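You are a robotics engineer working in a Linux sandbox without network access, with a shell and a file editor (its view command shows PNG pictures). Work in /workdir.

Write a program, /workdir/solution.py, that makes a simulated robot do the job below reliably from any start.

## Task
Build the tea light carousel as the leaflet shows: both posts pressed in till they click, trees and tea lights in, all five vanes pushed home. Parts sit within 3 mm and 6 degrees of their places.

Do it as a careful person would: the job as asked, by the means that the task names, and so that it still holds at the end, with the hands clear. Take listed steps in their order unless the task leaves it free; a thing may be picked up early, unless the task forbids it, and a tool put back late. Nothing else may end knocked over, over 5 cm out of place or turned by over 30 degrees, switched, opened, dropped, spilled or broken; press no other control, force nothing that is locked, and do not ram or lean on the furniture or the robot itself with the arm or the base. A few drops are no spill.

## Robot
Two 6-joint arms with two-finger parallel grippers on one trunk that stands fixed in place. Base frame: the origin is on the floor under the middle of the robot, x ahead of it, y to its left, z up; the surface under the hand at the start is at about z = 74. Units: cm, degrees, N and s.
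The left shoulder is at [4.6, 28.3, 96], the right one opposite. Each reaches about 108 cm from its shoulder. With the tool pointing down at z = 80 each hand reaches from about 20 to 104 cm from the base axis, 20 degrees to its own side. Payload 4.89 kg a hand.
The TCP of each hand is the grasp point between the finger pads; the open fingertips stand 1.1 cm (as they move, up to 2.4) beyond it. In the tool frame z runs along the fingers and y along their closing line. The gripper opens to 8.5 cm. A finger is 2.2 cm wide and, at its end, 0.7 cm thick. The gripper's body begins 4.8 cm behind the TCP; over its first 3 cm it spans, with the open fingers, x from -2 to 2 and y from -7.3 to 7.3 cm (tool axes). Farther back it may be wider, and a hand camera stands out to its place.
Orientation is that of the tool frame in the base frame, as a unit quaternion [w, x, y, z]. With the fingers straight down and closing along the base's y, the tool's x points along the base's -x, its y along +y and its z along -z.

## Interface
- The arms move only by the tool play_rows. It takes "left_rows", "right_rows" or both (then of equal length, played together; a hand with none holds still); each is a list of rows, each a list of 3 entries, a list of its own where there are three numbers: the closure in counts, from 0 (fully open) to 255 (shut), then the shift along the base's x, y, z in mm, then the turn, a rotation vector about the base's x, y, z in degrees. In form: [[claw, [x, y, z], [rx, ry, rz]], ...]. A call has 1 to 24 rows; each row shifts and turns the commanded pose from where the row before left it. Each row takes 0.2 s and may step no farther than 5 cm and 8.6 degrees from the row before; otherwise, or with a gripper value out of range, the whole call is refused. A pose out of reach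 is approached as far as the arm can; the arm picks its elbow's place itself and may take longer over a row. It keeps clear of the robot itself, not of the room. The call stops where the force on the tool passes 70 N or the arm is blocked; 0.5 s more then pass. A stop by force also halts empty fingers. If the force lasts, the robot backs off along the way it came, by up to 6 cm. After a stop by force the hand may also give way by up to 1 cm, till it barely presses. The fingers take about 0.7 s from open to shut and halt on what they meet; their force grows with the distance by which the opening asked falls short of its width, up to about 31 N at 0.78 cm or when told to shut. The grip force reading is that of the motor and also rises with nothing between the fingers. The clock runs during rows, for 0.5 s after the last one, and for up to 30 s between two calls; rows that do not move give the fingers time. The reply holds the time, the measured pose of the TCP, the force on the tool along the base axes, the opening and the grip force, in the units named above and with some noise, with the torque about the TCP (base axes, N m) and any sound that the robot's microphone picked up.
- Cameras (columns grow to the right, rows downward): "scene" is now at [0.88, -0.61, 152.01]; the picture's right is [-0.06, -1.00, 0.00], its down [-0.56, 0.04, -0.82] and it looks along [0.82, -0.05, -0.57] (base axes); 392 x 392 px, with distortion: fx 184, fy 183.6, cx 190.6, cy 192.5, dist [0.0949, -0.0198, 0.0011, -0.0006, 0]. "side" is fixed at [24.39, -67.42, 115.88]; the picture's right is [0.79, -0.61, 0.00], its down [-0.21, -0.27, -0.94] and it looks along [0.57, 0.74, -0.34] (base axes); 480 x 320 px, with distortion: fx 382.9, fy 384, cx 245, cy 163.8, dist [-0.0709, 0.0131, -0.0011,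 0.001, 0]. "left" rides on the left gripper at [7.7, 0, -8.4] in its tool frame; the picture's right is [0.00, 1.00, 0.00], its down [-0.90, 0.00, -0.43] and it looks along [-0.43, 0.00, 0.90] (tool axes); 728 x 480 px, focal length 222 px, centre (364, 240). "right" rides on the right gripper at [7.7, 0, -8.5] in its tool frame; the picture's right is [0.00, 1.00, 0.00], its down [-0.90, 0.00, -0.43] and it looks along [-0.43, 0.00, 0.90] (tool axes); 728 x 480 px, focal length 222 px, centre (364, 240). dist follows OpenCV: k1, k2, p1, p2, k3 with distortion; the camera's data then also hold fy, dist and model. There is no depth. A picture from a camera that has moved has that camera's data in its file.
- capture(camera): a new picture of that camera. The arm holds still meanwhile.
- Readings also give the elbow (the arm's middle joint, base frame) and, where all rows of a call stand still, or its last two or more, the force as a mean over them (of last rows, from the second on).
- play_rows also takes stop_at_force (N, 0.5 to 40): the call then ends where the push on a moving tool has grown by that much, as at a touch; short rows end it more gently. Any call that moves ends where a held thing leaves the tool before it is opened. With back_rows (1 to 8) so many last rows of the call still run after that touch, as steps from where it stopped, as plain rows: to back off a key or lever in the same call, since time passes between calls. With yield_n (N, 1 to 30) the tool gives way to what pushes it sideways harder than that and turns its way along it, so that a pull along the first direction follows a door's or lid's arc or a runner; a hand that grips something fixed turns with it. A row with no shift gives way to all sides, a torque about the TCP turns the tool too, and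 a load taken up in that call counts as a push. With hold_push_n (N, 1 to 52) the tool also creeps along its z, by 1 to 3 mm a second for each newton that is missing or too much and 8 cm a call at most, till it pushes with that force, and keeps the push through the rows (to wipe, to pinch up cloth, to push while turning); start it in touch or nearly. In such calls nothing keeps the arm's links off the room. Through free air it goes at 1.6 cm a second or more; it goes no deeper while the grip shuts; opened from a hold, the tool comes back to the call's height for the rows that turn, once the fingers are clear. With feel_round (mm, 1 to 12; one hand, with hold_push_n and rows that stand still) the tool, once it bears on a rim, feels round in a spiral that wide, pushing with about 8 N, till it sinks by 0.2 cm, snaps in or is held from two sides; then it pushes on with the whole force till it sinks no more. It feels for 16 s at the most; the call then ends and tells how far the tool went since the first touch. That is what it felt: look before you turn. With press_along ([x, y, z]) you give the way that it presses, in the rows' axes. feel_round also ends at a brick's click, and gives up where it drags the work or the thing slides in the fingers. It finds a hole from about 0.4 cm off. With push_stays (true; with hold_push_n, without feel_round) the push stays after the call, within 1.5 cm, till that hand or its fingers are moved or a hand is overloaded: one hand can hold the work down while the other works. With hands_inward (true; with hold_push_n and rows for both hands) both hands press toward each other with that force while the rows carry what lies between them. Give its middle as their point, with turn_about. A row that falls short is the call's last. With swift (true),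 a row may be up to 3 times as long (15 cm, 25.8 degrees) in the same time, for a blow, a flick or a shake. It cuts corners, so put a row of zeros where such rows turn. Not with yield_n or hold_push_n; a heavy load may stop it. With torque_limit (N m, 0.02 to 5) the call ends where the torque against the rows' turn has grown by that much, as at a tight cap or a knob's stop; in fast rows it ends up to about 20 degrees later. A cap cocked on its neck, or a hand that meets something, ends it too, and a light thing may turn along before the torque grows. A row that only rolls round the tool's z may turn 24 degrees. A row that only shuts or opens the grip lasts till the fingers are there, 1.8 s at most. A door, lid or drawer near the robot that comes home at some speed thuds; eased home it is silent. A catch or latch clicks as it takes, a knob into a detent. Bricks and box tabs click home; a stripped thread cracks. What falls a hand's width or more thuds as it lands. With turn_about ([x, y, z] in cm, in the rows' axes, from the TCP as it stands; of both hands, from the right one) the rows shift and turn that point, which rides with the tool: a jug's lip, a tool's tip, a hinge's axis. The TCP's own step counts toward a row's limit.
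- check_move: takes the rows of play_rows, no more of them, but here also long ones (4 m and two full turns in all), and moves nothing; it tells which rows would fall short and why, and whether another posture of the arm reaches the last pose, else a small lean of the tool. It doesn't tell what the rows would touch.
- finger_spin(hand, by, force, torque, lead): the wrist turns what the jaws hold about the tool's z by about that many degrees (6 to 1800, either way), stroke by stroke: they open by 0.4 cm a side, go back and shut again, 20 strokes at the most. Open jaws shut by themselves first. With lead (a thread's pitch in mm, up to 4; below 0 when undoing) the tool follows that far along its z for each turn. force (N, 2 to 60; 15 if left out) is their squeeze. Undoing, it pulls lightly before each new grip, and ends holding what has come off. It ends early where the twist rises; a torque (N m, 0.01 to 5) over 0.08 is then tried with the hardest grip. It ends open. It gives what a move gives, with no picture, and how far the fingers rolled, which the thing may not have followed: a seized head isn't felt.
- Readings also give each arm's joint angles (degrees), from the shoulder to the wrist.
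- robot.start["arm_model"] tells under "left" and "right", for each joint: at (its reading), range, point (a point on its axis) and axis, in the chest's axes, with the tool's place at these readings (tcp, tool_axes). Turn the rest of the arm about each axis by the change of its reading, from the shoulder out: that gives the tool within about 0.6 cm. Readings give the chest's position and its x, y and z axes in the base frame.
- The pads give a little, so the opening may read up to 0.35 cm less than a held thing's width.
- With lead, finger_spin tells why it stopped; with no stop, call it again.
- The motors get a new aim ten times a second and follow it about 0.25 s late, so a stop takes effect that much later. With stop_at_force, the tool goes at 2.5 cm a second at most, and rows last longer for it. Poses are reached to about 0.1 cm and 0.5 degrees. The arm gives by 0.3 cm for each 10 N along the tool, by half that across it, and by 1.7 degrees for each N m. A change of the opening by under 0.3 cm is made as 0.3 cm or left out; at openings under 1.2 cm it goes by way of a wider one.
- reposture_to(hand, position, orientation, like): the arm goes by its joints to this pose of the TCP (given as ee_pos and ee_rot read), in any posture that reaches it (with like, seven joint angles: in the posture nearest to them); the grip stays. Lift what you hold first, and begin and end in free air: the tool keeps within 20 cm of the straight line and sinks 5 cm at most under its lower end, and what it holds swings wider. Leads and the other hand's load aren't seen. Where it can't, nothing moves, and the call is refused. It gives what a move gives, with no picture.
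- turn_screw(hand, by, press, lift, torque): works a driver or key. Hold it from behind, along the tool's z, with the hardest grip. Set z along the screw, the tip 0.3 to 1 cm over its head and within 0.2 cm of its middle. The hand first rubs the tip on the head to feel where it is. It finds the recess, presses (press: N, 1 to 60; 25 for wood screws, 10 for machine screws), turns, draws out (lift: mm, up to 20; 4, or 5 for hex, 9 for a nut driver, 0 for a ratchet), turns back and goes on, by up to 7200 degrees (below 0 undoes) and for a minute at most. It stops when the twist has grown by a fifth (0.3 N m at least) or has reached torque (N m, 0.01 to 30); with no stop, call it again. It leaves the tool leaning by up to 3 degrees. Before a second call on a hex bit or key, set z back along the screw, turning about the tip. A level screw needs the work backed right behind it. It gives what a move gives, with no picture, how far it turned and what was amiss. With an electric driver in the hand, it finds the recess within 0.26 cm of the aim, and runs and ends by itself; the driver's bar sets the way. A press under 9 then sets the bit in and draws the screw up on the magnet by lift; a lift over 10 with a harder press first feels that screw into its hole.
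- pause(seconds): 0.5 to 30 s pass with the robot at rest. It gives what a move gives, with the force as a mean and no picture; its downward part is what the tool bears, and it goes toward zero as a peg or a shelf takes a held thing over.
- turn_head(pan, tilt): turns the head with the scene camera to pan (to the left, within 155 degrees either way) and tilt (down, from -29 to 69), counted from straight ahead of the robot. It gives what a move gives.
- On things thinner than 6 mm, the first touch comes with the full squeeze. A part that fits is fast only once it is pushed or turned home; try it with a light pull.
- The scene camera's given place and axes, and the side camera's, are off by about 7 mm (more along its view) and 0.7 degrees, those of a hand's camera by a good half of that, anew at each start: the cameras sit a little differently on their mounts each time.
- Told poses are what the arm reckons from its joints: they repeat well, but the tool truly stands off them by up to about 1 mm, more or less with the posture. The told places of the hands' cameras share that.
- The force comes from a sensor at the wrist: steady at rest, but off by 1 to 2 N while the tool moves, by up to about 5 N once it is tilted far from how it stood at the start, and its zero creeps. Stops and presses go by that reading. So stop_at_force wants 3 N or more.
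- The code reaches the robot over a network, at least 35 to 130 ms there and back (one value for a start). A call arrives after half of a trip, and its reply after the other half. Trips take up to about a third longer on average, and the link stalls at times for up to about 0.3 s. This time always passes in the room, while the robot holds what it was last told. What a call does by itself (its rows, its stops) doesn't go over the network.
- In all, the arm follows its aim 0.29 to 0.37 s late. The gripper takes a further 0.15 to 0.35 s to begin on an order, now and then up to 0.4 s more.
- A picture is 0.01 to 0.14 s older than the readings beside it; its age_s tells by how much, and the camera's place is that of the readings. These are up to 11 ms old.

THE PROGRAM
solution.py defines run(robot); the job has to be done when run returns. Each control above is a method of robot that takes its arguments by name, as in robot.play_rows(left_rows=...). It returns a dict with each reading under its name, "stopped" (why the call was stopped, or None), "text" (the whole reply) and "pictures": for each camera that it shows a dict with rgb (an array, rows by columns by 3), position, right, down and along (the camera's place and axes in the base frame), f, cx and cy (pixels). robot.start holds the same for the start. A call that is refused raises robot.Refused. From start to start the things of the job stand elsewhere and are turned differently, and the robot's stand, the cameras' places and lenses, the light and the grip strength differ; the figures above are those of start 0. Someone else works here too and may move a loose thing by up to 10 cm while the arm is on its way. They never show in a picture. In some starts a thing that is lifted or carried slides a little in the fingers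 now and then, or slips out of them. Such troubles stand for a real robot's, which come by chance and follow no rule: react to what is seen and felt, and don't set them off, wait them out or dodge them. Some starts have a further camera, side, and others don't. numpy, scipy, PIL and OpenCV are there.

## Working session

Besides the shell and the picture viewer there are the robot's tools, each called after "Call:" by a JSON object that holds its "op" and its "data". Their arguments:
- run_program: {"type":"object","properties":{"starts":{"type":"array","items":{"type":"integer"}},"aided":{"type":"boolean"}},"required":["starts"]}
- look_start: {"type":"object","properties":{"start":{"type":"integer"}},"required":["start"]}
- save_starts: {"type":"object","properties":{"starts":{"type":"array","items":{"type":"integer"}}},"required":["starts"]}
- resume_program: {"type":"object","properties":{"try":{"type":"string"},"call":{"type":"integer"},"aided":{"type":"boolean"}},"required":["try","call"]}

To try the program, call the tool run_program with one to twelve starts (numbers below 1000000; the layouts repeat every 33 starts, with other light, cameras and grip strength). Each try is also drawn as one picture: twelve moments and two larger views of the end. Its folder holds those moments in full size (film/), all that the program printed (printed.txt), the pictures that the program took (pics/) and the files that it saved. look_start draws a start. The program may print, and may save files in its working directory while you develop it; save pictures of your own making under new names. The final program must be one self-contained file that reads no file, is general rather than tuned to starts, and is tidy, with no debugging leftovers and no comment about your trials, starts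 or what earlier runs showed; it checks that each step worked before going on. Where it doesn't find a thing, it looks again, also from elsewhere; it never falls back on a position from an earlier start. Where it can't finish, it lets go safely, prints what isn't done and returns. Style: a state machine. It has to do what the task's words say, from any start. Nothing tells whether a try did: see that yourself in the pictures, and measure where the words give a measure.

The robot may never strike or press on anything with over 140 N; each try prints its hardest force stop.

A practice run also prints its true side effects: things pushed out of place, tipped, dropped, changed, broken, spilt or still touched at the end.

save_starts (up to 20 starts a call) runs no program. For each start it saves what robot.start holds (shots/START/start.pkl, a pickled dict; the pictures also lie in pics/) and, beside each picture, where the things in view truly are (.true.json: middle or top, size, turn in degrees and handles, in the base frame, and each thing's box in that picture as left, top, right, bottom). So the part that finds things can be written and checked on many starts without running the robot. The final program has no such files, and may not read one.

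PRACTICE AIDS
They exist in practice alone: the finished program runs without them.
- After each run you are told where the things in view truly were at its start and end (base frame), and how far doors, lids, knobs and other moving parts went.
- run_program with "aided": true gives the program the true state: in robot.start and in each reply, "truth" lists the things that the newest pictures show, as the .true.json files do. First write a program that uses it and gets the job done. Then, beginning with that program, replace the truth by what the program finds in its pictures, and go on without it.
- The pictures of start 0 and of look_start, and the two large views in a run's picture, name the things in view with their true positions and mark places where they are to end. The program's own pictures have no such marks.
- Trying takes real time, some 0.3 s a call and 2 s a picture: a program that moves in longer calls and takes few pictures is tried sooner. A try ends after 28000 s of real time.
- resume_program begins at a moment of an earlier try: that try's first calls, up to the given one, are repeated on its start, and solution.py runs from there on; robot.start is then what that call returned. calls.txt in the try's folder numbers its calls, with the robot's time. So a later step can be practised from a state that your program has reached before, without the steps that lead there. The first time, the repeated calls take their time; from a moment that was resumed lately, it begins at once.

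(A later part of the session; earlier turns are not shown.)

```bash
cd /workdir; python3 - <<'EOF'
import json,glob,os
for s in range(32):
    T={}
    things=[]
    for c in ['scene','side','left','right']:
        f=f'shots/{s}/pics/000_{c}.true.json'
        if not os.path.exists(f): continue
        for t in json.load(open(f))['things']:
            k=(t['name'],tuple(t['centre']))
            if k not in T: T[k]=t
    sp=[t for t in T.values() if 'spindle' in t['name']][0]
    print(s,'spindle',sp['centre'],sp['yaw'], 'n',len(T), 'side' if os.path.exists(f'shots/{s}/pics/000_side.png') else '')
    for t in sorted(T.values(),key=lambda t:t['name']):
        n=t['name'].split()[-1]
        if n in('vane','post','spindle'):
            if t['tilt']!=0 : print('   !!',t)
            continue
        if n=='board': continue
        print('    %-10s'%n,[round(t['centre'][0]-sp['centre'][0]+10,1),round(t['centre'][1]-sp['centre'][1]+26,1),t['centre'][2]],t['size'],t['yaw'],t['tilt'])
EOF
```

```text
0 spindle [90.4, 26.0, 82.4] -90.0 n 16 side
    light      [-12.0, -19.0, 75.7] [3.8, 3.7, 1.6] -90.0 0
    light      [-5.2, -38.1, 75.4] [3.8, 3.7, 1.6] 61.0 19
    bridge     [-15.5, -6.7, 75.4] [17.4, 2.6, 1.0] -107.0 0
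    hub        [-0.8, -14.5, 75.9] [5.1, 5.2, 2.0] -176.0 0
    turntable  [-6.7, 25.9, 76.5] [8.3, 8.3, 3.2] 100.0 13
    tree       [-2.4, 34.0, 77.5] [2.2, 2.1, 5.2] 178.0 0
    tree       [1.6, 16.9, 77.5] [2.2, 2.1, 5.2] 5.0 0
1 spindle [90.4, 26.0, 82.4] -90.0 n 15 side
    light      [-9.0, -18.5, 75.7] [3.8, 3.7, 1.6] -16.0 0
    light      [-6.2, -37.7, 75.5] [3.8, 3.7, 1.6] -87.0 24
    bridge     [-17.8, 6.8, 75.2] [17.4, 2.6, 1.0] -84.0 18
    hub        [0.3, -15.9, 75.9] [5.1, 5.2, 2.0] -1.0 0
    turntable  [-7.6, 26.1, 76.5] [8.3, 8.3, 3.2] -74.0 0
    tree       [5.1, 43.5, 74.9] [2.2, 2.1, 5.2] -39.0 99
    tree       [1.1, 17.4, 77.5] [2.2, 2.1, 5.2] 31.0 0
2 spindle [90.4, 26.0, 82.4] -90.0 n 15 side
    light      [-9.0, -10.4, 75.7] [3.8, 3.7, 1.6] 1.0 0
    light      [-12.0, -31.0, 75.7] [3.8, 3.7, 1.6] -139.0 0
    bridge     [-15.3, 9.6, 75.4] [17.4, 2.6, 1.0] 108.0 0
    hub        [-2.2, -14.6, 75.9] [5.1, 5.2, 2.0] 136.0 0
    turntable  [0.2, 15.4, 76.5] [8.3, 8.3, 3.2] 97.0 13
    tree       [8.7, 36.7, 77.5] [2.2, 2.1, 5.2] -107.0 0
    tree       [-3.2, 26.5, 77.5] [2.2, 2.1, 5.2] 171.0 0
3 spindle [95.4, 21.0, 82.4] -90.0 n 15 side
    light      [-15.7, -32.5, 75.7] [3.8, 3.7, 1.6] 143.0 0
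    light      [0.6, -37.4, 75.6] [3.8, 3.7, 1.6] -12.0 30
    bridge     [-15.7, 4.8, 75.4] [17.4, 2.6, 1.0] -92.0 0
    hub        [-2.7, -13.5, 75.9] [5.1, 5.2, 2.0] 176.0 0
    turntable  [2.0, 16.9, 76.5] [8.3, 8.3, 3.2] 141.0 0
    tree       [4.3, 41.3, 74.9] [2.2, 2.1, 5.2] -172.0 99
    tree       [-6.2, 27.5, 77.5] [2.2, 2.1, 5.2] 79.0 0
4 spindle [90.4, 21.0, 82.4] -90.0 n 16 side
    light      [-16.1, -21.6, 75.7] [3.8, 3.7, 1.6] -17.0 0
    light      [12.5, -39.4, 74.8] [3.8, 3.7, 1.6] 150.0 0
    bridge     [-15.0, -5.9, 75.4] [17.4, 2.6, 1.0] 76.0 0
    hub        [-0.5, -17.5, 75.9] [5.1, 5.2, 2.0] -70.0 0
    turntable  [-6.0, 19.0, 76.8] [8.3, 8.3, 3.2] -90.0 0
    tree       [-7.2, 32.8, 77.5] [2.2, 2.1, 5.2] 141.0 0
    tree       [1.8, 20.4, 77.5] [2.2, 2.1, 5.2] 119.0 0
5 spindle [90.4, 16.0, 82.4] -90.0 n 16 side
    light      [-9.1, -14.8, 75.7] [3.8, 3.7, 1.6] -137.0 0
    light      [-0.2, -38.8, 75.2] [3.8, 3.7, 1.6] -159.0 15
    bridge     [-13.4, 3.5, 75.4] [17.4, 2.6, 1.0] 80.0 0
    hub        [-0.7, -14.5, 75.9] [5.1, 5.2, 2.0] -32.0 0
    turntable  [-0.8, 16.3, 76.5] [8.3, 8.3, 3.2] 13.0 13
    tree       [5.7, 35.3, 77.5] [2.2, 2.1, 5.2] -5.0 0
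    tree       [-6.8, 27.7, 77.5] [2.2, 2.1, 5.2] 24.0 0
6 spindle [95.4, 21.0, 82.4] -90.0 n 15 side
    light      [-16.6, -22.9, 75.7] [3.8, 3.7, 1.6] -14.0 0
    light      [2.4, -38.7, 75.3] [3.8, 3.7, 1.6] -156.0 16
    bridge     [-17.6, 16.5, 75.2] [17.4, 2.6, 1.0] 94.0 22
    hub        [-2.0, -16.5, 75.9] [5.1, 5.2, 2.0] -90.0 0
    turntable  [-2.8, 20.9, 76.7] [8.3, 8.3, 3.2] -88.0 5
    tree       [-7.5, 36.7, 77.5] [2.2, 2.1, 5.2] -118.0 0
    tree       [-5.3, 28.2, 75.8] [2.2, 2.1, 5.2] -97.0 99
7 spindle [90.4, 36.0, 82.4] -90.0 n 16 side
    light      [-18.1, 0.5, 75.4] [3.8, 3.7, 1.6] -49.0 19
    light      [-12.0, -34.0, 75.7] [3.8, 3.7, 1.6] 114.0 0
    bridge     [-11.5, -3.7, 75.4] [17.4, 2.6, 1.0] -85.0 0
    hub        [-1.2, -14.1, 75.9] [5.1, 5.2, 2.0] -112.0 0
    turntable  [-0.5, 17.2, 76.5] [8.3, 8.3, 3.2] 117.0 5
    tree       [16.9, 35.8, 77.5] [2.2, 2.1, 5.2] -70.0 0
    tree       [-7.1, 25.7, 77.5] [2.2, 2.1, 5.2] 156.0 0
8 spindle [90.4, 26.0, 82.4] -90.0 n 16 side
    light      [-15.7, -14.9, 75.7] [3.8, 3.7, 1.6] 53.0 0
    light      [-15.2, -26.3, 75.7] [3.8, 3.7, 1.6] 146.0 0
    bridge     [-14.3, -2.0, 75.4] [17.4, 2.6, 1.0] -99.0 0
    hub        [-2.0, -16.5, 75.9] [5.1, 5.2, 2.0] -90.0 0
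    turntable  [-6.0, 19.0, 76.8] [8.3, 8.3, 3.2] -90.0 0
    tree       [14.5, 35.5, 77.5] [2.2, 2.1, 5.2] 58.0 0
    tree       [2.8, 21.2, 77.5] [2.2, 2.1, 5.2] -126.0 0
9 spindle [90.4, 26.0, 82.4] -90.0 n 15 side
    light      [-17.8, -25.4, 75.4] [3.8, 3.7, 1.6] 62.0 23
    light      [10.6, -38.1, 75.4] [3.8, 3.7, 1.6] 148.0 19
    bridge     [-14.9, 11.1, 75.4] [17.4, 2.6, 1.0] 89.0 0
    hub        [-1.1, -14.8, 75.9] [5.1, 5.2, 2.0] 39.0 0
    turntable  [-3.0, 18.5, 76.7] [8.3, 8.3, 3.2] 92.0 6
    tree       [-4.3, 35.1, 77.5] [2.2, 2.1, 5.2] 109.0 0
    tree       [-3.8, 27.0, 77.5] [2.2, 2.1, 5.2] -123.0 0
10 spindle [95.4, 16.0, 82.4] -90.0 n 15 side
    light      [-14.8, -18.5, 75.7] [3.8, 3.7, 1.6] -63.0 0
    light      [-14.2, -34.2, 75.7] [3.8, 3.7, 1.6] 155.0 0
    bridge     [-12.5, 0.0, 75.4] [17.4, 2.6, 1.0] -90.0 0
    hub        [-4.9, -13.5, 75.9] [5.1, 5.2, 2.0] 173.0 0
    turntable  [1.0, 17.2, 76.5] [8.3, 8.3, 3.2] -33.0 0
    tree       [-6.5, 36.3, 77.5] [2.2, 2.1, 5.2] 28.0 0
    tree       [-7.5, 27.2, 77.5] [2.2, 2.1, 5.2] 69.0 0
11 spindle [90.4, 31.0, 82.4] -90.0 n 16 side
    light      [-9.2, -17.6, 75.7] [3.8, 3.7, 1.6] -57.0 0
    light      [3.1, -39.0, 74.8] [3.8, 3.7, 1.6] -136.0 0
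    bridge     [-16.1, 5.3, 75.4] [17.4, 2.6, 1.0] -79.0 0
    hub        [-2.0, -16.5, 75.9] [5.1, 5.2, 2.0] -90.0 0
    turntable  [3.0, 18.7, 76.5] [8.3, 8.3, 3.2] 170.0 0
    tree       [4.1, 36.5, 77.5] [2.2, 2.1, 5.2] -44.0 0
    tree       [-4.6, 25.3, 77.5] [2.2, 2.1, 5.2] -48.0 0
12 spindle [90.4, 26.0, 82.4] -90.0 n 16 side
    light      [-12.0, -19.0, 75.7] [3.8, 3.7, 1.6] -90.0 0
    light      [-13.0, -34.9, 75.7] [3.8, 3.7, 1.6] 149.0 0
    bridge     [-13.5, -1.0, 75.4] [17.4, 2.6, 1.0] -73.0 0
    hub        [-6.0, -14.0, 75.9] [5.1, 5.2, 2.0] 172.0 0
    turntable  [0.1, 16.4, 76.5] [8.3, 8.3, 3.2] 72.0 13
    tree       [-10.1, 34.1, 77.5] [2.2, 2.1, 5.2] 95.0 0
    tree       [-5.9, 26.1, 77.5] [2.2, 2.1, 5.2] 177.0 0
13 spindle [90.4, 26.0, 82.4] -90.0 n 16 side
    light      [-14.6, -21.1, 75.7] [3.8, 3.7, 1.6] -178.0 0
    light      [-9.5, -28.1, 75.7] [3.8, 3.7, 1.6] 102.0 0
    base       [3.5, 0.0, 76.4] [18.6, 18.6, 3.0] -90.0 0
    bridge     [-16.2, 5.0, 75.4] [17.4, 2.6, 1.0] 89.0 0
    hub        [-2.0, -16.5, 75.9] [5.1, 5.2, 2.0] -90.0 0
    turntable  [-7.4, 25.9, 76.5] [8.3, 8.3, 3.2] -124.0 13
    tree       [-2.6, 36.0, 77.5] [2.2, 2.1, 5.2] 86.0 0
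    tree       [-1.7, 14.9, 77.5] [2.2, 2.1, 5.2] -19.0 0
14 spindle [90.4, 26.0, 82.4] -90.0 n 16 side
    light      [-10.6, -16.4, 75.7] [3.8, 3.7, 1.6] -80.0 0
    light      [4.9, -39.7, 74.8] [3.8, 3.7, 1.6] -159.0 0
    bridge     [-14.5, 8.1, 75.4] [17.4, 2.6, 1.0] 94.0 0
    hub        [0.7, -14.4, 75.9] [5.1, 5.2, 2.0] -10.0 0
    turntable  [-6.0, 19.0, 76.8] [8.3, 8.3, 3.2] -90.0 0
    tree       [-7.1, 34.9, 77.5] [2.2, 2.1, 5.2] 83.0 0
    tree       [-3.1, 26.0, 77.5] [2.2, 2.1, 5.2] 150.0 0
15 spindle [95.4, 21.0, 82.4] -90.0 n 15 side
    light      [-16.5, -18.1, 75.7] [3.8, 3.7, 1.6] -46.0 0
    light      [-7.8, -38.3, 75.3] [3.8, 3.7, 1.6] -147.0 18
    bridge     [-12.5, 0.0, 75.4] [17.4, 2.6, 1.0] -90.0 0
    hub        [0.0, -17.2, 75.9] [5.1, 5.2, 2.0] -80.0 0
    turntable  [0.1, 16.2, 76.5] [8.3, 8.3, 3.2] 51.0 13
    tree       [-9.4, 32.6, 77.5] [2.2, 2.1, 5.2] -166.0 0
    tree       [-5.1, 27.4, 77.5] [2.2, 2.1, 5.2] -86.0 0
16 spindle [90.4, 26.0, 82.4] -90.0 n 16 side
    light      [-16.1, -12.6, 75.7] [3.8, 3.7, 1.6] 2.0 0
    light      [-15.4, -35.3, 75.7] [3.8, 3.7, 1.6] 81.0 0
    base       [3.5, 0.0, 76.4] [18.6, 18.6, 3.0] -90.0 0
    bridge     [-16.5, 6.2, 75.4] [17.4, 2.6, 1.0] -81.0 0
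    hub        [-2.0, -16.5, 75.9] [5.1, 5.2, 2.0] -90.0 0
    turntable  [-6.0, 19.0, 76.8] [8.3, 8.3, 3.2] -90.0 0
    tree       [-3.0, 36.0, 77.5] [2.2, 2.1, 5.2] 42.0 0
    tree       [-6.0, 27.6, 77.5] [2.2, 2.1, 5.2] 37.0 0
17 spindle [90.4, 26.0, 82.4] -90.0 n 16 side
    light      [-16.0, -27.1, 75.7] [3.8, 3.7, 1.6] 60.0 0
    light      [-13.1, -33.1, 75.7] [3.8, 3.7, 1.6] -176.0 0
    bridge     [-17.9, -0.9, 75.1] [17.4, 2.6, 1.0] -96.0 18
    hub        [-7.3, -17.5, 75.9] [5.1, 5.2, 2.0] -42.0 0
    turntable  [1.5, 17.6, 76.5] [8.3, 8.3, 3.2] 47.0 0
    tree       [-10.1, 31.8, 77.5] [2.2, 2.1, 5.2] 95.0 0
    tree       [-7.7, 27.5, 77.5] [2.2, 2.1, 5.2] -126.0 0
18 spindle [90.4, 36.0, 82.4] -90.0 n 15 side
    light      [-13.1, -16.4, 75.7] [3.8, 3.7, 1.6] -146.0 0
    light      [-0.5, -39.4, 74.8] [3.8, 3.7, 1.6] 166.0 0
    bridge     [-12.5, 0.0, 75.4] [17.4, 2.6, 1.0] -90.0 0
    hub        [-4.9, -14.7, 75.9] [5.1, 5.2, 2.0] 8.0 0
    turntable  [3.1, 18.1, 76.5] [8.3, 8.3, 3.2] -4.0 0
    tree       [-2.0, 42.9, 74.9] [2.2, 2.1, 5.2] 157.0 99
    tree       [-6.9, 28.1, 77.5] [2.2, 2.1, 5.2] -137.0 0
19 spindle [90.4, 31.0, 82.4] -90.0 n 15 side
    light      [-18.2, -7.5, 75.3] [3.8, 3.7, 1.6] 150.0 19
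    light      [-14.8, -27.8, 75.7] [3.8, 3.7, 1.6] -90.0 0
    bridge     [-12.5, 0.0, 75.4] [17.4, 2.6, 1.0] -90.0 0
    hub        [-6.1, -17.2, 75.9] [5.1, 5.2, 2.0] 151.0 0
    turntable  [-6.0, 19.0, 76.8] [8.3, 8.3, 3.2] -90.0 0
    tree       [-3.9, 34.5, 77.5] [2.2, 2.1, 5.2] -144.0 0
    tree       [-2.1, 26.6, 77.5] [2.2, 2.1, 5.2] -154.0 0
20 spindle [90.4, 26.0, 82.4] -90.0 n 15 side
    light      [-14.6, 12.4, 75.7] [3.8, 3.7, 1.6] -160.0 0
    light      [-13.0, -33.8, 75.7] [3.8, 3.7, 1.6] -111.0 0
    bridge     [-12.4, -7.4, 75.4] [17.4, 2.6, 1.0] 108.0 0
    hub        [0.0, -16.6, 75.9] [5.1, 5.2, 2.0] -172.0 0
    turntable  [-6.0, 19.0, 76.8] [8.3, 8.3, 3.2] -90.0 0
    tree       [15.2, 35.1, 77.5] [2.2, 2.1, 5.2] 140.0 0
    tree       [2.1, 19.7, 75.8] [2.2, 2.1, 5.2] 166.0 99
21 spindle [90.4, 31.0, 82.4] -90.0 n 15 side
    light      [-17.9, -1.7, 75.4] [3.8, 3.7, 1.6] -88.0 22
    light      [-12.1, -34.0, 75.7] [3.8, 3.7, 1.6] -128.0 0
    bridge     [-12.5, 0.0, 75.4] [17.4, 2.6, 1.0] -90.0 0
    hub        [0.8, -14.9, 75.9] [5.1, 5.2, 2.0] -96.0 0
    turntable  [-6.0, 19.0, 76.8] [8.3, 8.3, 3.2] -90.0 0
    tree       [3.3, 38.3, 76.6] [2.2, 2.1, 5.2] 79.0 0
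    tree       [1.7, 18.7, 77.5] [2.2, 2.1, 5.2] -79.0 0
22 spindle [90.4, 26.0, 82.4] -90.0 n 16 side
    light      [-13.4, -10.8, 75.7] [3.8, 3.7, 1.6] -158.0 0
    light      [-13.3, -22.4, 75.7] [3.8, 3.7, 1.6] -40.0 0
    base       [3.5, 0.0, 76.4] [18.6, 18.6, 3.0] -90.0 0
    bridge     [-17.2, 15.1, 75.4] [17.4, 2.6, 1.0] -80.0 19
    hub        [20.0, -34.4, 75.0] [5.1, 5.2, 2.0] -15.0 0
    turntable  [-6.0, 19.0, 76.8] [8.3, 8.3, 3.2] -90.0 0
    tree       [-2.1, 34.4, 77.5] [2.2, 2.1, 5.2] 141.0 0
    tree       [-4.9, 26.6, 77.5] [2.2, 2.1, 5.2] -134.0 0
23 spindle [95.4, 36.0, 82.4] -90.0 n 16 side
    light      [-16.0, -13.1, 75.7] [3.8, 3.7, 1.6] 45.0 0
    light      [6.3, -37.5, 75.5] [3.8, 3.7, 1.6] -1.0 29
    bridge     [-12.5, 0.0, 75.4] [17.4, 2.6, 1.0] -90.0 0
    hub        [-6.1, -16.1, 75.9] [5.1, 5.2, 2.0] -84.0 0
    turntable  [-6.0, 19.0, 76.8] [8.3, 8.3, 3.2] -90.0 0
    tree       [0.9, 42.1, 74.9] [2.2, 2.1, 5.2] 162.0 99
    tree       [1.6, 18.1, 77.5] [2.2, 2.1, 5.2] 103.0 0
24 spindle [95.4, 21.0, 82.4] -90.0 n 16 side
    light      [-15.9, -32.3, 75.7] [3.8, 3.7, 1.6] 33.0 0
    light      [-2.0, -38.1, 75.4] [3.8, 3.7, 1.6] -2.0 20
    bridge     [-16.1, -2.6, 75.4] [17.4, 2.6, 1.0] -95.0 0
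    hub        [-1.9, -13.9, 75.9] [5.1, 5.2, 2.0] -179.0 0
    turntable  [-6.0, 19.0, 76.8] [8.3, 8.3, 3.2] -90.0 0
    tree       [-1.9, 33.8, 77.5] [2.2, 2.1, 5.2] -74.0 0
    tree       [6.4, 27.7, 76.3] [2.2, 2.1, 5.2] -123.0 80
25 spindle [90.4, 26.0, 82.4] -90.0 n 16 side
    light      [-10.8, -20.6, 75.7] [3.8, 3.7, 1.6] -179.0 0
    light      [-15.3, -36.3, 75.7] [3.8, 3.7, 1.6] -15.0 0
    bridge     [-13.7, 3.1, 75.4] [17.4, 2.6, 1.0] -72.0 0
    hub        [-2.8, -17.9, 75.9] [5.1, 5.2, 2.0] 75.0 0
    turntable  [2.1, 16.8, 76.5] [8.3, 8.3, 3.2] 169.0 0
    tree       [-3.9, 42.5, 74.9] [2.2, 2.1, 5.2] 172.0 99
    tree       [-2.5, 27.1, 77.5] [2.2, 2.1, 5.2] 139.0 0Traceback (most recent call last):
  File "<stdin>", line 19, in <module>
KeyError: 'size'
```

```bash
cd /workdir; python3 - <<'EOF'
import json,glob,os
for s in range(25,32):
    T={}
    things=[]
    for c in ['scene','side','left','right']:
        f=f'shots/{s}/pics/000_{c}.true.json'
        if not os.path.exists(f): continue
        for t in json.load(open(f))['things']:
            if 'size' not in t: print('   ??',t); continue
            k=(t['name'],tuple(t['centre']))
            if k not in T: T[k]=t
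    sp=[t for t in T.values() if 'spindle' in t['name']][0]
    print(s,'spindle',sp['centre'],sp['yaw'], 'n',len(T), 'side' if os.path.exists(f'shots/{s}/pics/000_side.png') else '')
    for t in sorted(T.values(),key=lambda t:t['name']):
        n=t['name'].split()[-1]
        if n in('vane','post','spindle'):
            if t['tilt']!=0 : print('   !!',t)
            continue
        if n=='board': continue
        print('    %-10s'%n,[round(t['centre'][0]-sp['centre'][0]+10,1),round(t['centre'][1]-sp['centre'][1]+26,1),t['centre'][2]],t['size'],t['yaw'],t['tilt'])
EOF
python3 - <<'EOF'
import cv2,numpy as np
for k in range(2):
    ims=[]
    for s in range(k*16,k*16+16):
        im=cv2.imread(f'/workdir/shots/{s}/pics/000_side.png').copy()
        cv2.putText(im,str(s),(5,25),0,0.8,(0,255,255),2)
        ims.append(im)
    cv2.imwrite(f'/workdir/v/sides{k}.png',np.vstack([np.hstack(ims[i*4:i*4+4]) for i in range(4)]))
EOF
```

```text
   ?? {'name': 'yellow rainbow t-shirt', 'centre': [99.4, -54.9, 77.3], 'corners': [[108.9, -56.8, 75.8], [92.0, -45.0, 74.5], [89.4, -50.0, 74.1], [102.2, -66.1, 74.6]], 'top_z': 85.5, 'own_corners': [[92.8, -55.2, 74.1], [98.4, -55.4, 74.1], [102.2, -64.8, 74.1], [93.6, -47.1, 74.6]], 'lies_open': 0.2, 'neck': [107.7, -55.5, 74.2], 'box': [258, 176, 289, 200]}
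   ?? {'name': 'yellow rainbow t-shirt', 'centre': [99.4, -54.9, 77.3], 'corners': [[108.9, -56.8, 75.8], [92.0, -45.0, 74.5], [89.4, -50.0, 74.1], [102.2, -66.1, 74.6]], 'top_z': 85.5, 'own_corners': [[92.8, -55.2, 74.1], [98.4, -55.4, 74.1], [102.2, -64.8, 74.1], [93.6, -47.1, 74.6]], 'lies_open': 0.2, 'neck': [107.7, -55.5, 74.2], 'box': [411, 229, 495, 331]}
   ?? {'name': 'yellow rainbow t-shirt', 'centre': [99.4, -54.9, 77.3], 'corners': [[108.9, -56.8, 75.8], [92.0, -45.0, 74.5], [89.4, -50.0, 74.1], [102.2, -66.1, 74.6]], 'top_z': 85.5, 'own_corners': [[92.8, -55.2, 74.1], [98.4, -55.4, 74.1], [102.2, -64.8, 74.1], [93.6, -47.1, 74.6]], 'lies_open': 0.2, 'neck': [107.7, -55.5, 74.2], 'box': [0, 315, 97, 392]}
   ?? {'name': 'yellow rainbow t-shirt', 'centre': [99.4, -54.9, 77.3], 'corners': [[108.9, -56.8, 75.8], [92.0, -45.0, 74.5], [89.4, -50.0, 74.1], [102.2, -66.1, 74.6]], 'top_z': 85.5, 'own_corners': [[92.8, -55.2, 74.1], [98.4, -55.4, 74.1], [102.2, -64.8, 74.1], [93.6, -47.1, 74.6]], 'lies_open': 0.2, 'neck': [107.7, -55.5, 74.2], 'box': [204, 285, 304, 389]}
25 spindle [90.4, 26.0, 82.4] -90.0 n 15 side
    light      [-10.8, -20.6, 75.7] [3.8, 3.7, 1.6] -179.0 0
    light      [-15.3, -36.3, 75.7] [3.8, 3.7, 1.6] -15.0 0
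    bridge     [-13.7, 3.1, 75.4] [17.4, 2.6, 1.0] -72.0 0
    hub        [-2.8, -17.9, 75.9] [5.1, 5.2, 2.0] 75.0 0
    turntable  [2.1, 16.8, 76.5] [8.3, 8.3, 3.2] 169.0 0
    tree       [-3.9, 42.5, 74.9] [2.2, 2.1, 5.2] 172.0 99
    tree       [-2.5, 27.1, 77.5] [2.2, 2.1, 5.2] 139.0 0
26 spindle [90.4, 26.0, 82.4] -90.0 n 15 side
    light      [-16.9, -33.4, 75.7] [3.8, 3.7, 1.6] 155.0 0
    light      [-9.7, -36.7, 75.7] [3.8, 3.7, 1.6] -16.0 0
    bridge     [-12.5, 0.0, 75.4] [17.4, 2.6, 1.0] -90.0 0
    hub        [-1.4, -18.2, 75.9] [5.1, 5.2, 2.0] -171.0 0
    turntable  [3.0, 15.8, 76.5] [8.3, 8.3, 3.2] 89.0 0
    tree       [-4.3, 31.8, 77.5] [2.2, 2.1, 5.2] -135.0 0
    tree       [-2.5, 26.3, 77.5] [2.2, 2.1, 5.2] -71.0 0
27 spindle [90.4, 31.0, 82.4] -90.0 n 15 side
    light      [-17.7, -8.0, 75.5] [3.8, 3.7, 1.6] 11.0 25
    light      [-10.6, -23.6, 75.7] [3.8, 3.7, 1.6] -2.0 0
    bridge     [-16.7, 17.3, 75.4] [17.4, 2.6, 1.0] 87.0 0
    hub        [-4.1, -16.2, 75.9] [5.1, 5.2, 2.0] -152.0 0
    turntable  [-6.7, 22.9, 76.5] [8.3, 8.3, 3.2] -116.0 13
    tree       [-8.7, 31.6, 77.5] [2.2, 2.1, 5.2] 50.0 0
    tree       [3.4, 15.6, 77.5] [2.2, 2.1, 5.2] 163.0 0
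28 spindle [90.4, 26.0, 82.4] -90.0 n 16 side
    light      [-8.7, -17.6, 75.7] [3.8, 3.7, 1.6] 175.0 0
    light      [-4.7, -39.2, 74.8] [3.8, 3.7, 1.6] 64.0 0
    bridge     [-13.6, 3.6, 75.4] [17.4, 2.6, 1.0] 90.0 0
    hub        [-2.0, -16.5, 75.9] [5.1, 5.2, 2.0] -90.0 0
    turntable  [-6.0, 19.0, 76.8] [8.3, 8.3, 3.2] -90.0 0
    tree       [0.3, 38.2, 76.6] [2.2, 2.1, 5.2] 72.0 0
    tree       [-4.2, 27.3, 77.5] [2.2, 2.1, 5.2] -28.0 0
29 spindle [90.4, 26.0, 82.4] -90.0 n 15 side
    light      [-18.1, -17.8, 75.4] [3.8, 3.7, 1.6] -146.0 20
    light      [-9.4, -30.9, 75.7] [3.8, 3.7, 1.6] -12.0 0
    bridge     [-17.6, 6.9, 75.2] [17.4, 2.6, 1.0] -83.0 18
    hub        [-2.1, -14.5, 75.9] [5.1, 5.2, 2.0] 144.0 0
    turntable  [-6.2, 26.8, 76.5] [8.3, 8.3, 3.2] 75.0 0
    tree       [-5.1, 39.1, 74.9] [2.2, 2.1, 5.2] 68.0 99
    tree       [3.2, 17.7, 77.5] [2.2, 2.1, 5.2] 111.0 0
30 spindle [90.4, 26.0, 82.4] -90.0 n 16 side
    light      [-16.2, -15.4, 75.7] [3.8, 3.7, 1.6] 142.0 0
    light      [-6.5, -37.7, 75.5] [3.8, 3.7, 1.6] 41.0 24
    base       [3.5, 0.0, 76.4] [18.6, 18.6, 3.0] -90.0 0
    bridge     [-16.9, 3.3, 75.4] [17.4, 2.6, 1.0] 81.0 0
    hub        [-2.0, -16.5, 75.9] [5.1, 5.2, 2.0] -90.0 0
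    turntable  [-6.0, 19.0, 76.8] [8.3, 8.3, 3.2] -90.0 0
    tree       [-7.3, 32.0, 77.5] [2.2, 2.1, 5.2] -139.0 0
    tree       [-4.3, 25.9, 77.5] [2.2, 2.1, 5.2] -136.0 0
31 spindle [90.4, 26.0, 82.4] -90.0 n 16 side
    light      [-15.8, -31.0, 75.7] [3.8, 3.7, 1.6] -115.0 0
    light      [9.3, -36.6, 75.7] [3.8, 3.7, 1.6] 98.0 0
    bridge     [-15.7, -4.0, 75.4] [17.4, 2.6, 1.0] 86.0 0
    hub        [-2.0, -16.5, 75.9] [5.1, 5.2, 2.0] -90.0 0
    turntable  [2.0, 16.1, 76.5] [8.3, 8.3, 3.2] -166.0 0
    tree       [13.9, 34.0, 77.5] [2.2, 2.1, 5.2] 166.0 0
    tree       [-2.8, 28.3, 77.5] [2.2, 2.1, 5.2] -40.0 0
```

View /workdir/v/sides0.png

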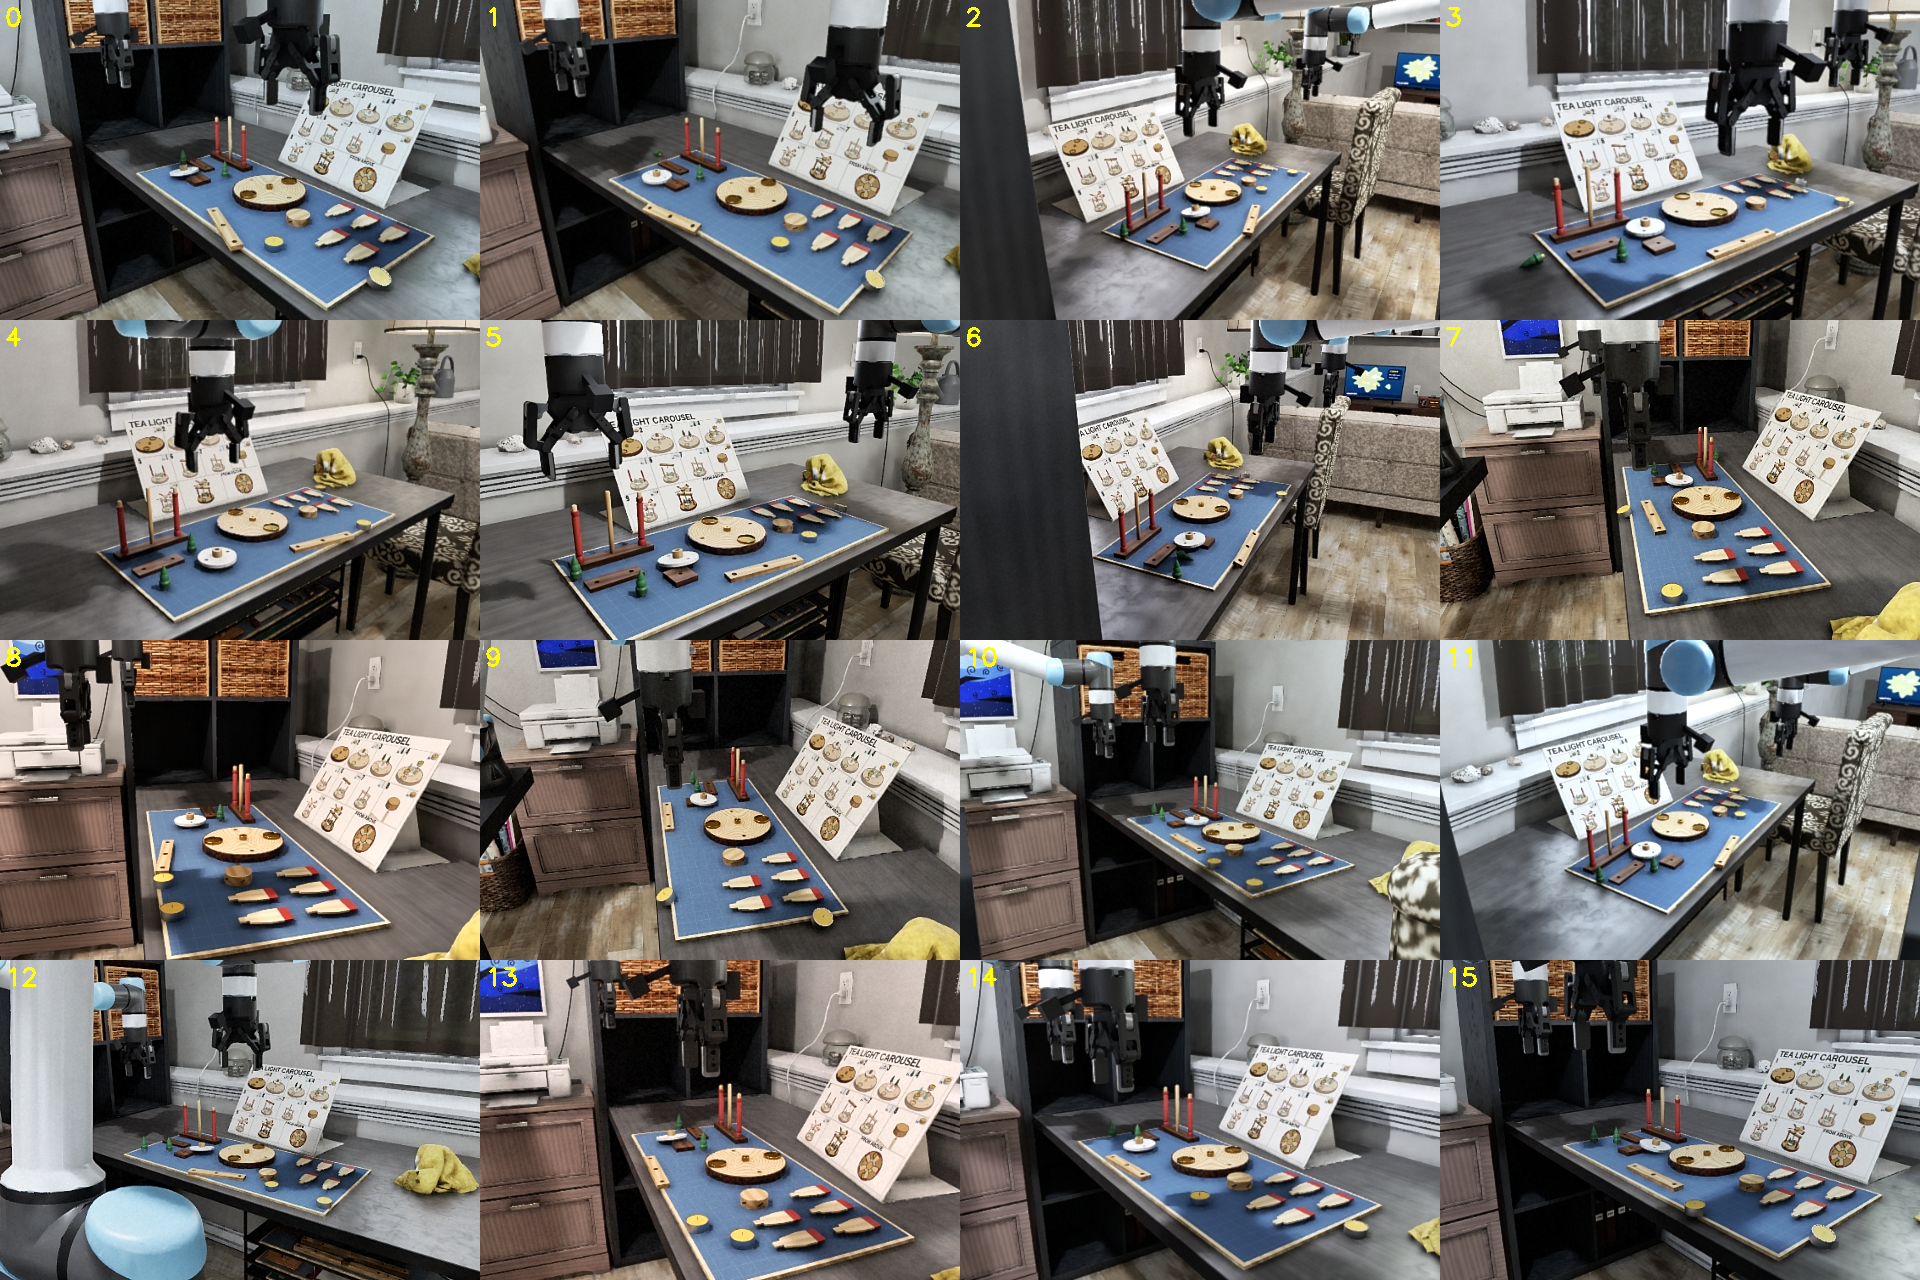

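View /workdir/v/sides1.png

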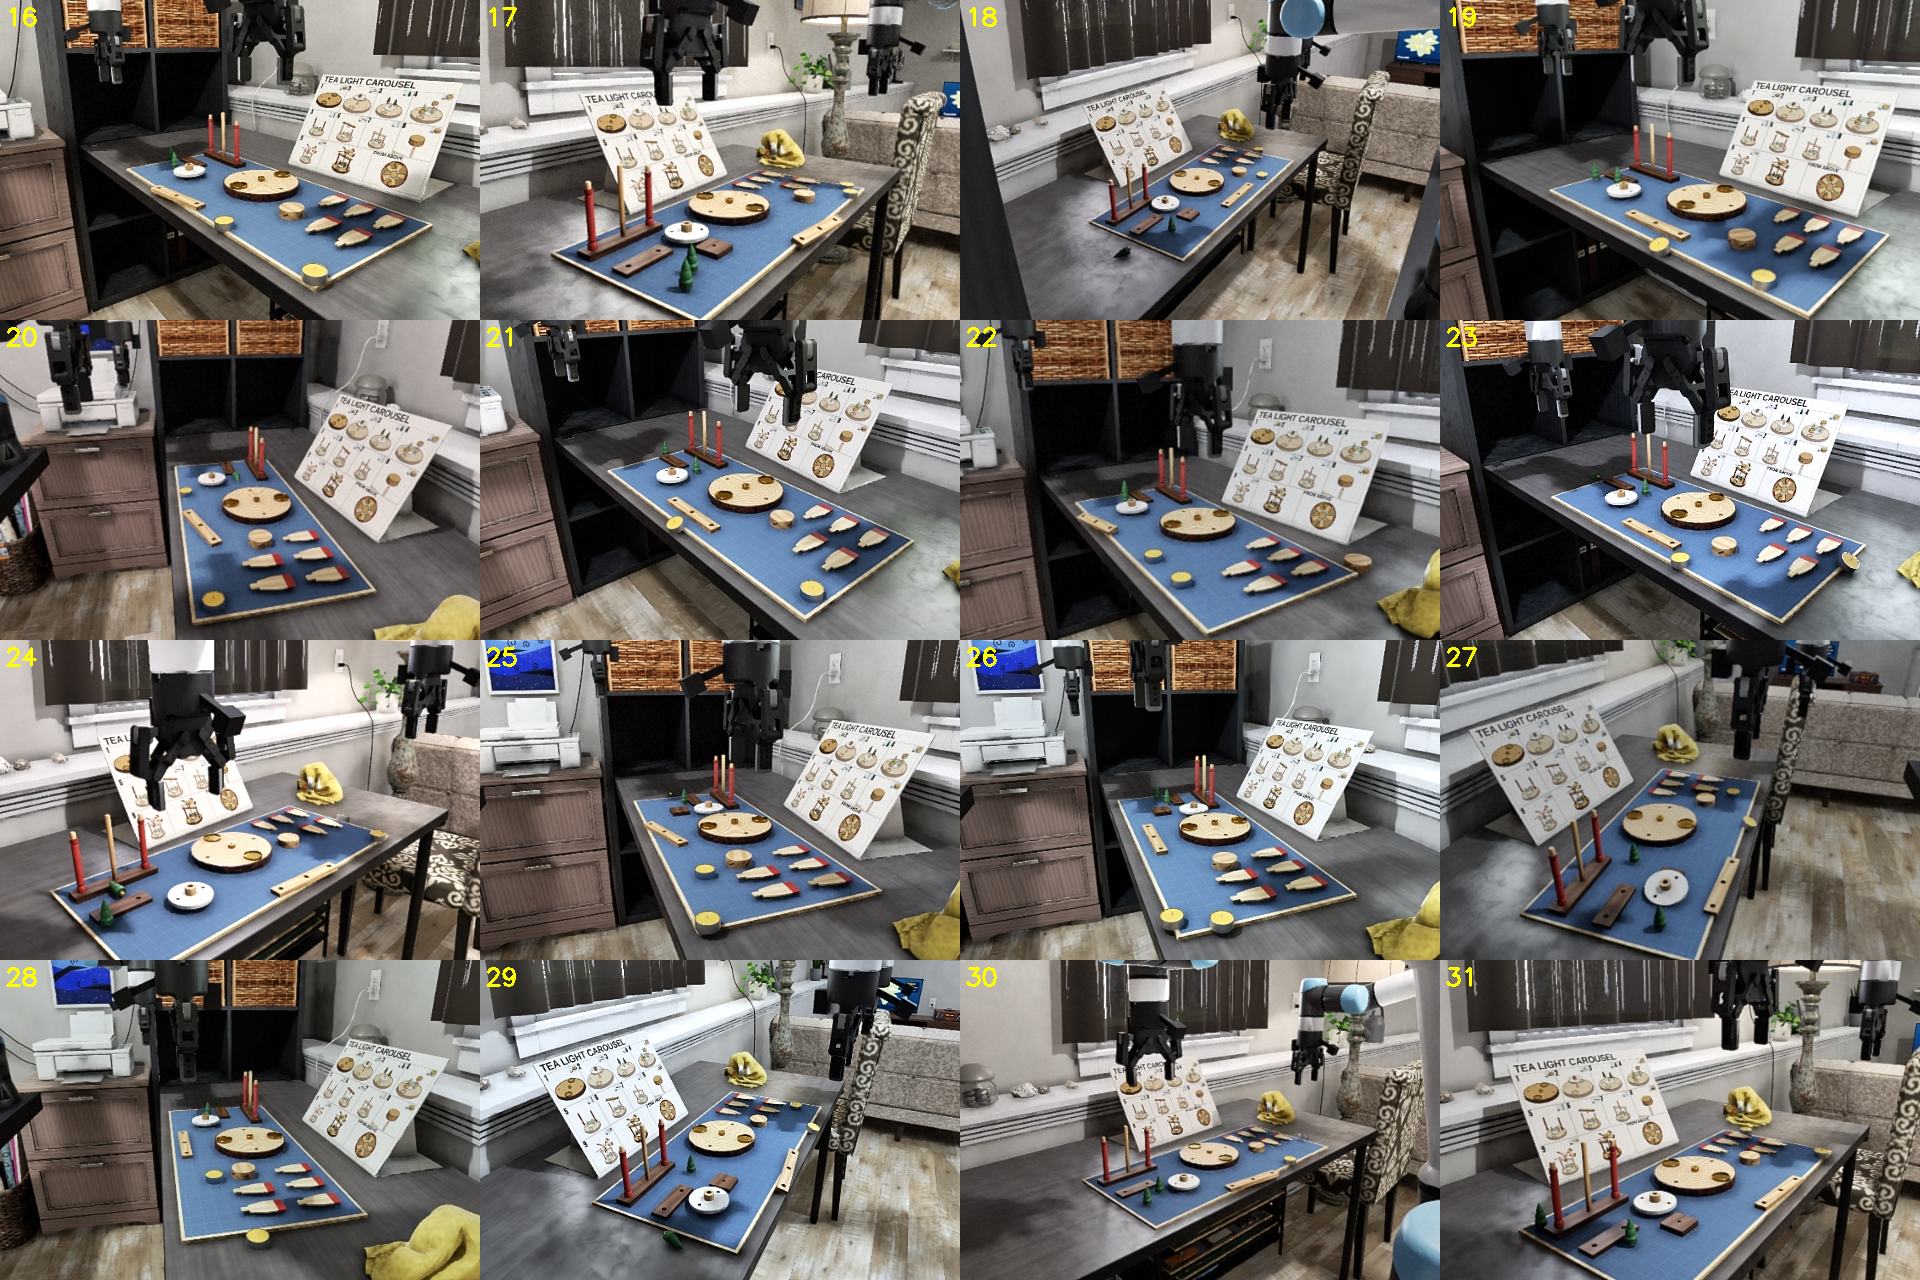

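```bash
mkdir -p /workdir/src; cd /workdir; cat > src/geo.py <<'EOF'
import json, numpy as np, cv2
def load(path):
    c=json.load(open(path.replace('.png','.json')))
    c={k:(np.array(v) if isinstance(v,list) else v) for k,v in c.items()}
    c['rgb']=cv2.imread(path)[:,:,::-1].copy()
    return c
def ray(c,u,v):
    if 'dist' in c:
        K=np.array([[c['f'],0,c['cx']],[0,c['fy'],c['cy']],[0,0,1.]])
        x,y=cv2.undistortPoints(np.array([[[u,v]]],float),K,c['dist'])[0,0]
    else: x,y=(u-c['cx'])/c['f'],(v-c['cy'])/c['f']
    d=c['along']+x*c['right']+y*c['down']
    return d/np.linalg.norm(d)
def hit(c,u,v,z):
    d=ray(c,u,v); return c['position']+d*(z-c['position'][2])/d[2]
def proj(c,P):
    P=np.asarray(P,float)-c['position']
    z=P@c['along']
    return np.stack([c['cx']+c['f']*(P@c['right'])/z,c['cy']+c['f']*(P@c['down'])/z],-1)
def tri(obs):
    A=np.zeros((3,3));b=np.zeros(3)
    for c,u,v in obs:
        d=ray(c,u,v);M=np.eye(3)-np.outer(d,d);A+=M;b+=M@c['position']
    return np.linalg.solve(A,b)
EOF
python3 - <<'EOF'
import sys; sys.path.insert(0,'/workdir/src')
from geo import *
c=load('/workdir/shots/0/pics/000_side.png')
a=hit(c,962/2.5,520/2.5,74);b=hit(c,697/2.5,402/2.5,74);print(a,b)
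d=ray(c,1088/2.5,235/2.5); print(c['position']+d*(a[1]-c['position'][1])/d[1])
EOF
cat > solution.py <<'EOF'
import numpy as np
from scipy.spatial.transform import Rotation as Rot
def quat(q): return Rot.from_quat([q[1],q[2],q[3],q[0]])
DOWN=Rot.from_matrix(np.diag([-1.,1,-1]))
def ori(yaw=0,pitch=0): return Rot.from_euler('z',yaw,degrees=True)*Rot.from_euler('y',-pitch,degrees=True)*DOWN
class A:
    def __init__(s,robot): s.r=robot; s.last=robot.start; s.claw={'left':0,'right':0}
    def pose(s,h): return np.array(s.last[h+'_ee_pos']),quat(s.last[h+'_ee_rot'])
    def move(s,h,p,R=None,**k):
        p0,R0=s.pose(h); R=R0 if R is None else R
        d=np.array(p)-p0; w=np.degrees((R*R0.inv()).as_rotvec())
        n=int(max(1,np.ceil(np.linalg.norm(d)/4.),np.ceil(np.linalg.norm(w)/8.)))
        rows=[[s.claw[h],list(d*10/n),list(w/n)]]*n
        for i in range(0,n,24):
            s.last=s.r.play_rows(**{h+'_rows':rows[i:i+24]},**k)
        return s.last
def run(robot):
    a=A(robot)
    print([m for m in dir(robot) if not m.startswith('_')])
    print(robot.start.keys())
    r=a.move('left',[56,35,108])
    print(r['text']); print(r.keys(), r['pictures'].keys())
    R=ori(0,35)
    for z in (99,89):
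      for y in (-12,0,10):
        x=97 if z>95 else 92
        r=a.move('right',[x,y-3,z],R)
        print(r['text'])
        r=robot.capture(camera='right')
    print(r['text'],r.keys())
    a.move('right',[84,0,100],ori(0,0))
    for p in ([84,0,86],[80,-14,84],[84,-26,84],[68,-7,84]):
        a.move('right',p,ori(0,0)); robot.capture(camera='right')
    a.move('right',[66,-25,100],ori(0,0))
    for p in ([74,26,95],[74,26,85],[79,19,86],[84,26,97]):
        a.move('left',p,ori(0,0)); robot.capture(camera='left')
EOF
```

```text
[102.02931644 -22.61150565  74.        ] [104.59202306  18.38615519  74.        ]
[118.21868939 -22.61150565 100.0400639 ]
```

```bash
cd /workdir; python3 - <<'EOF'
s=open('solution.py').read()
s=s.replace("""    for z in (99,89):
      for y in (-12,0,10):
        x=97 if z>95 else 92
        r=a.move('right',[x,y-3,z],R)
        print(r['text'])
""","""    a.move('right',[95,-12,104],R)
    for x,z,ys in ((111,100,(-12,-2,8)),(106,92,(8,-2,-12)),(101,85,(-12,-2,8))):
      for y in ys:
        r=a.move('right',[x,y,z],R)
        print(r['right_ee_pos'],r['stopped'])
""").replace("    a.move('right',[84,0,100],ori(0,0))","    a.move('right',[95,0,100])\n    a.move('right',[84,0,100],ori(0,0))")
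open('solution.py','w').write(s)
EOF
```

```text
(no output)
```

Call:
{"op": "run_program", "data": {"starts": [0], "aided": true}}

```text
start 0: the program ran to its end; ended at 34 s after 39 calls; force stops 0; side effects: none; picture: runs/004_start0/film.png
truly, at the start (base frame, cm): carousel turntable middle [73.7, 25.9, 76.5], turned 100.0 degrees; wooden tree middle [78.0, 34.0, 77.5], turned 178.0 degrees; beeswax tea light middle [68.4, -19.0, 75.7], turned -90.0 degrees; wooden tree middle [82.0, 16.9, 77.5], turned 5.0 degrees; beeswax tea light middle [75.2, -38.1, 75.4], turned 61.0 degrees; carousel bridge middle [64.9, -6.7, 75.4], turned -107.0 degrees; carousel spindle middle [90.4, 26.0, 82.4], turned -90.0 degrees; carousel hub middle [79.6, -14.5, 75.9], turned -176.0 degrees; carousel vane middle [89.7, -17.5, 75.7], turned 0.0 degrees; carousel vane middle [89.7, -24.5, 75.7], turned 0.0 degrees; carousel vane middle [89.7, -31.5, 75.7], turned 0.0 degrees; carousel vane middle [78.7, -24.5, 75.7], turned 0.0 degrees; carousel vane middle [78.7, -31.5, 75.7], turned 0.0 degrees; carousel post middle [90.4, 33.0, 81.7], turned -90.0 degrees; carousel post middle [90.4, 19.0, 81.7], turned -90.0 degrees; carousel project board middle [80.4, 0.0, 75.1], turned -90.0 degrees
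truly, at the end (base frame, cm): carousel turntable middle [73.7, 25.9, 76.5], turned 100.0 degrees; wooden tree middle [78.0, 34.0, 77.5], turned 178.0 degrees; beeswax tea light middle [68.4, -19.0, 75.7], turned -90.0 degrees; wooden tree middle [82.0, 16.9, 77.5], turned 5.0 degrees; beeswax tea light middle [75.2, -38.1, 75.4], turned 61.0 degrees; carousel bridge middle [64.9, -6.7, 75.4], turned -107.0 degrees; carousel spindle middle [90.4, 26.0, 82.4], turned -90.0 degrees; carousel hub middle [79.6, -14.5, 75.9], turned -176.0 degrees; carousel vane middle [89.7, -17.5, 75.7], turned 0.0 degrees; carousel vane middle [89.7, -24.5, 75.7], turned 0.0 degrees; carousel vane middle [89.7, -31.5, 75.7], turned 0.0 degrees; carousel vane middle [78.7, -24.5, 75.7], turned 0.0 degrees; carousel vane middle [78.7, -31.5, 75.7], turned 0.0 degrees; carousel post middle [90.4, 33.0, 81.7], turned -90.0 degrees; carousel post middle [90.4, 19.0, 81.7], turned -90.0 degrees; carousel base middle [83.9, 0.0, 76.4], turned -90.0 degrees
['Refused', 'start']
dict_keys(['stopped', 'text', 'time', 'left_ee_pos', 'left_ee_rot', 'left_force', 'left_torque', 'left_width', 'left_grip_force', 'left_joint angles', 'left_elbow', 'right_ee_pos', 'right_ee_rot', 'right_force', 'right_torque', 'right_width', 'right_grip_force', 'right_joint angles', 'right_elbow', 'chest position', 'chest axes', 'head pan, tilt', 'truth', 'pictures', 'arm_model'])
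time: 1.6
left_ee_pos: [55.96, 35.04, 107.98]
left_ee_rot: [0.002, 0.003, 1.0, 0.001]
left_force: [0.7, -0.5, 0.5]
left_torque: [0.08, 0.08, -0.02]
left_width: 8.51
left_grip_force: 0.0
left_joint angles: [-7.4, -0.2, 0.0, 99.5, 99.5, 90.1, -7.7]
left_elbow: [5.89, 41.29, 138.5]
right_ee_pos: [63.28, -27.86, 105.49]
right_ee_rot: [-0.001, 0.0, 1.0, 0.0]
right_force: [-0.1, 0.0, 0.3]
right_torque: [0.0, -0.02, 0.0]
right_width: 8.51
right_grip_force: 0.2
right_joint angles: [0.7, 12.3, 0.0, 89.2, 101.4, 90.0, 0.7]
right_elbow: [15.01, -41.2, 137.5]
left joints allow a turn about the tool's z of: [160.0, -180.0]
chest position: [-0.01, 0.0, 96.0]
chest axes: [[1.0, 0.0001, 0.0], [-0.0001, 1.0, 0.0], [0.0, 0.0, 1.0]]
head pan, tilt: [-3.6, 34.5]
dict_keys(['stopped', 'text', 'time', 'left_ee_pos', 'left_ee_rot', 'left_force', 'left_torque', 'left_width', 'left_grip_force', 'left_joint angles', 'left_elbow', 'right_ee_pos', 'right_ee_rot', 'right_force', 'right_torque', 'right_width', 'right_grip_force', 'right_joint angles', 'right_elbow', "left joints allow a turn about the tool's z of", 'chest position', 'chest axes', 'head pan, tilt', 'truth', 'pictures']) dict_keys([])
[103.17, -12.1, 101.76] None
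[103.17, -11.92, 101.77] None
[103.22, -11.7, 101.79] None
[103.16, -11.17, 101.43] None
[103.17, -10.5, 100.64] None
[104.29, -11.25, 96.65] None
[101.0, -12.01, 85.08] None
[101.01, -1.99, 84.97] None
[100.92, -0.79, 84.91] None
taken dict_keys(['stopped', 'text', 'taken', 'truth', 'pictures'])
```

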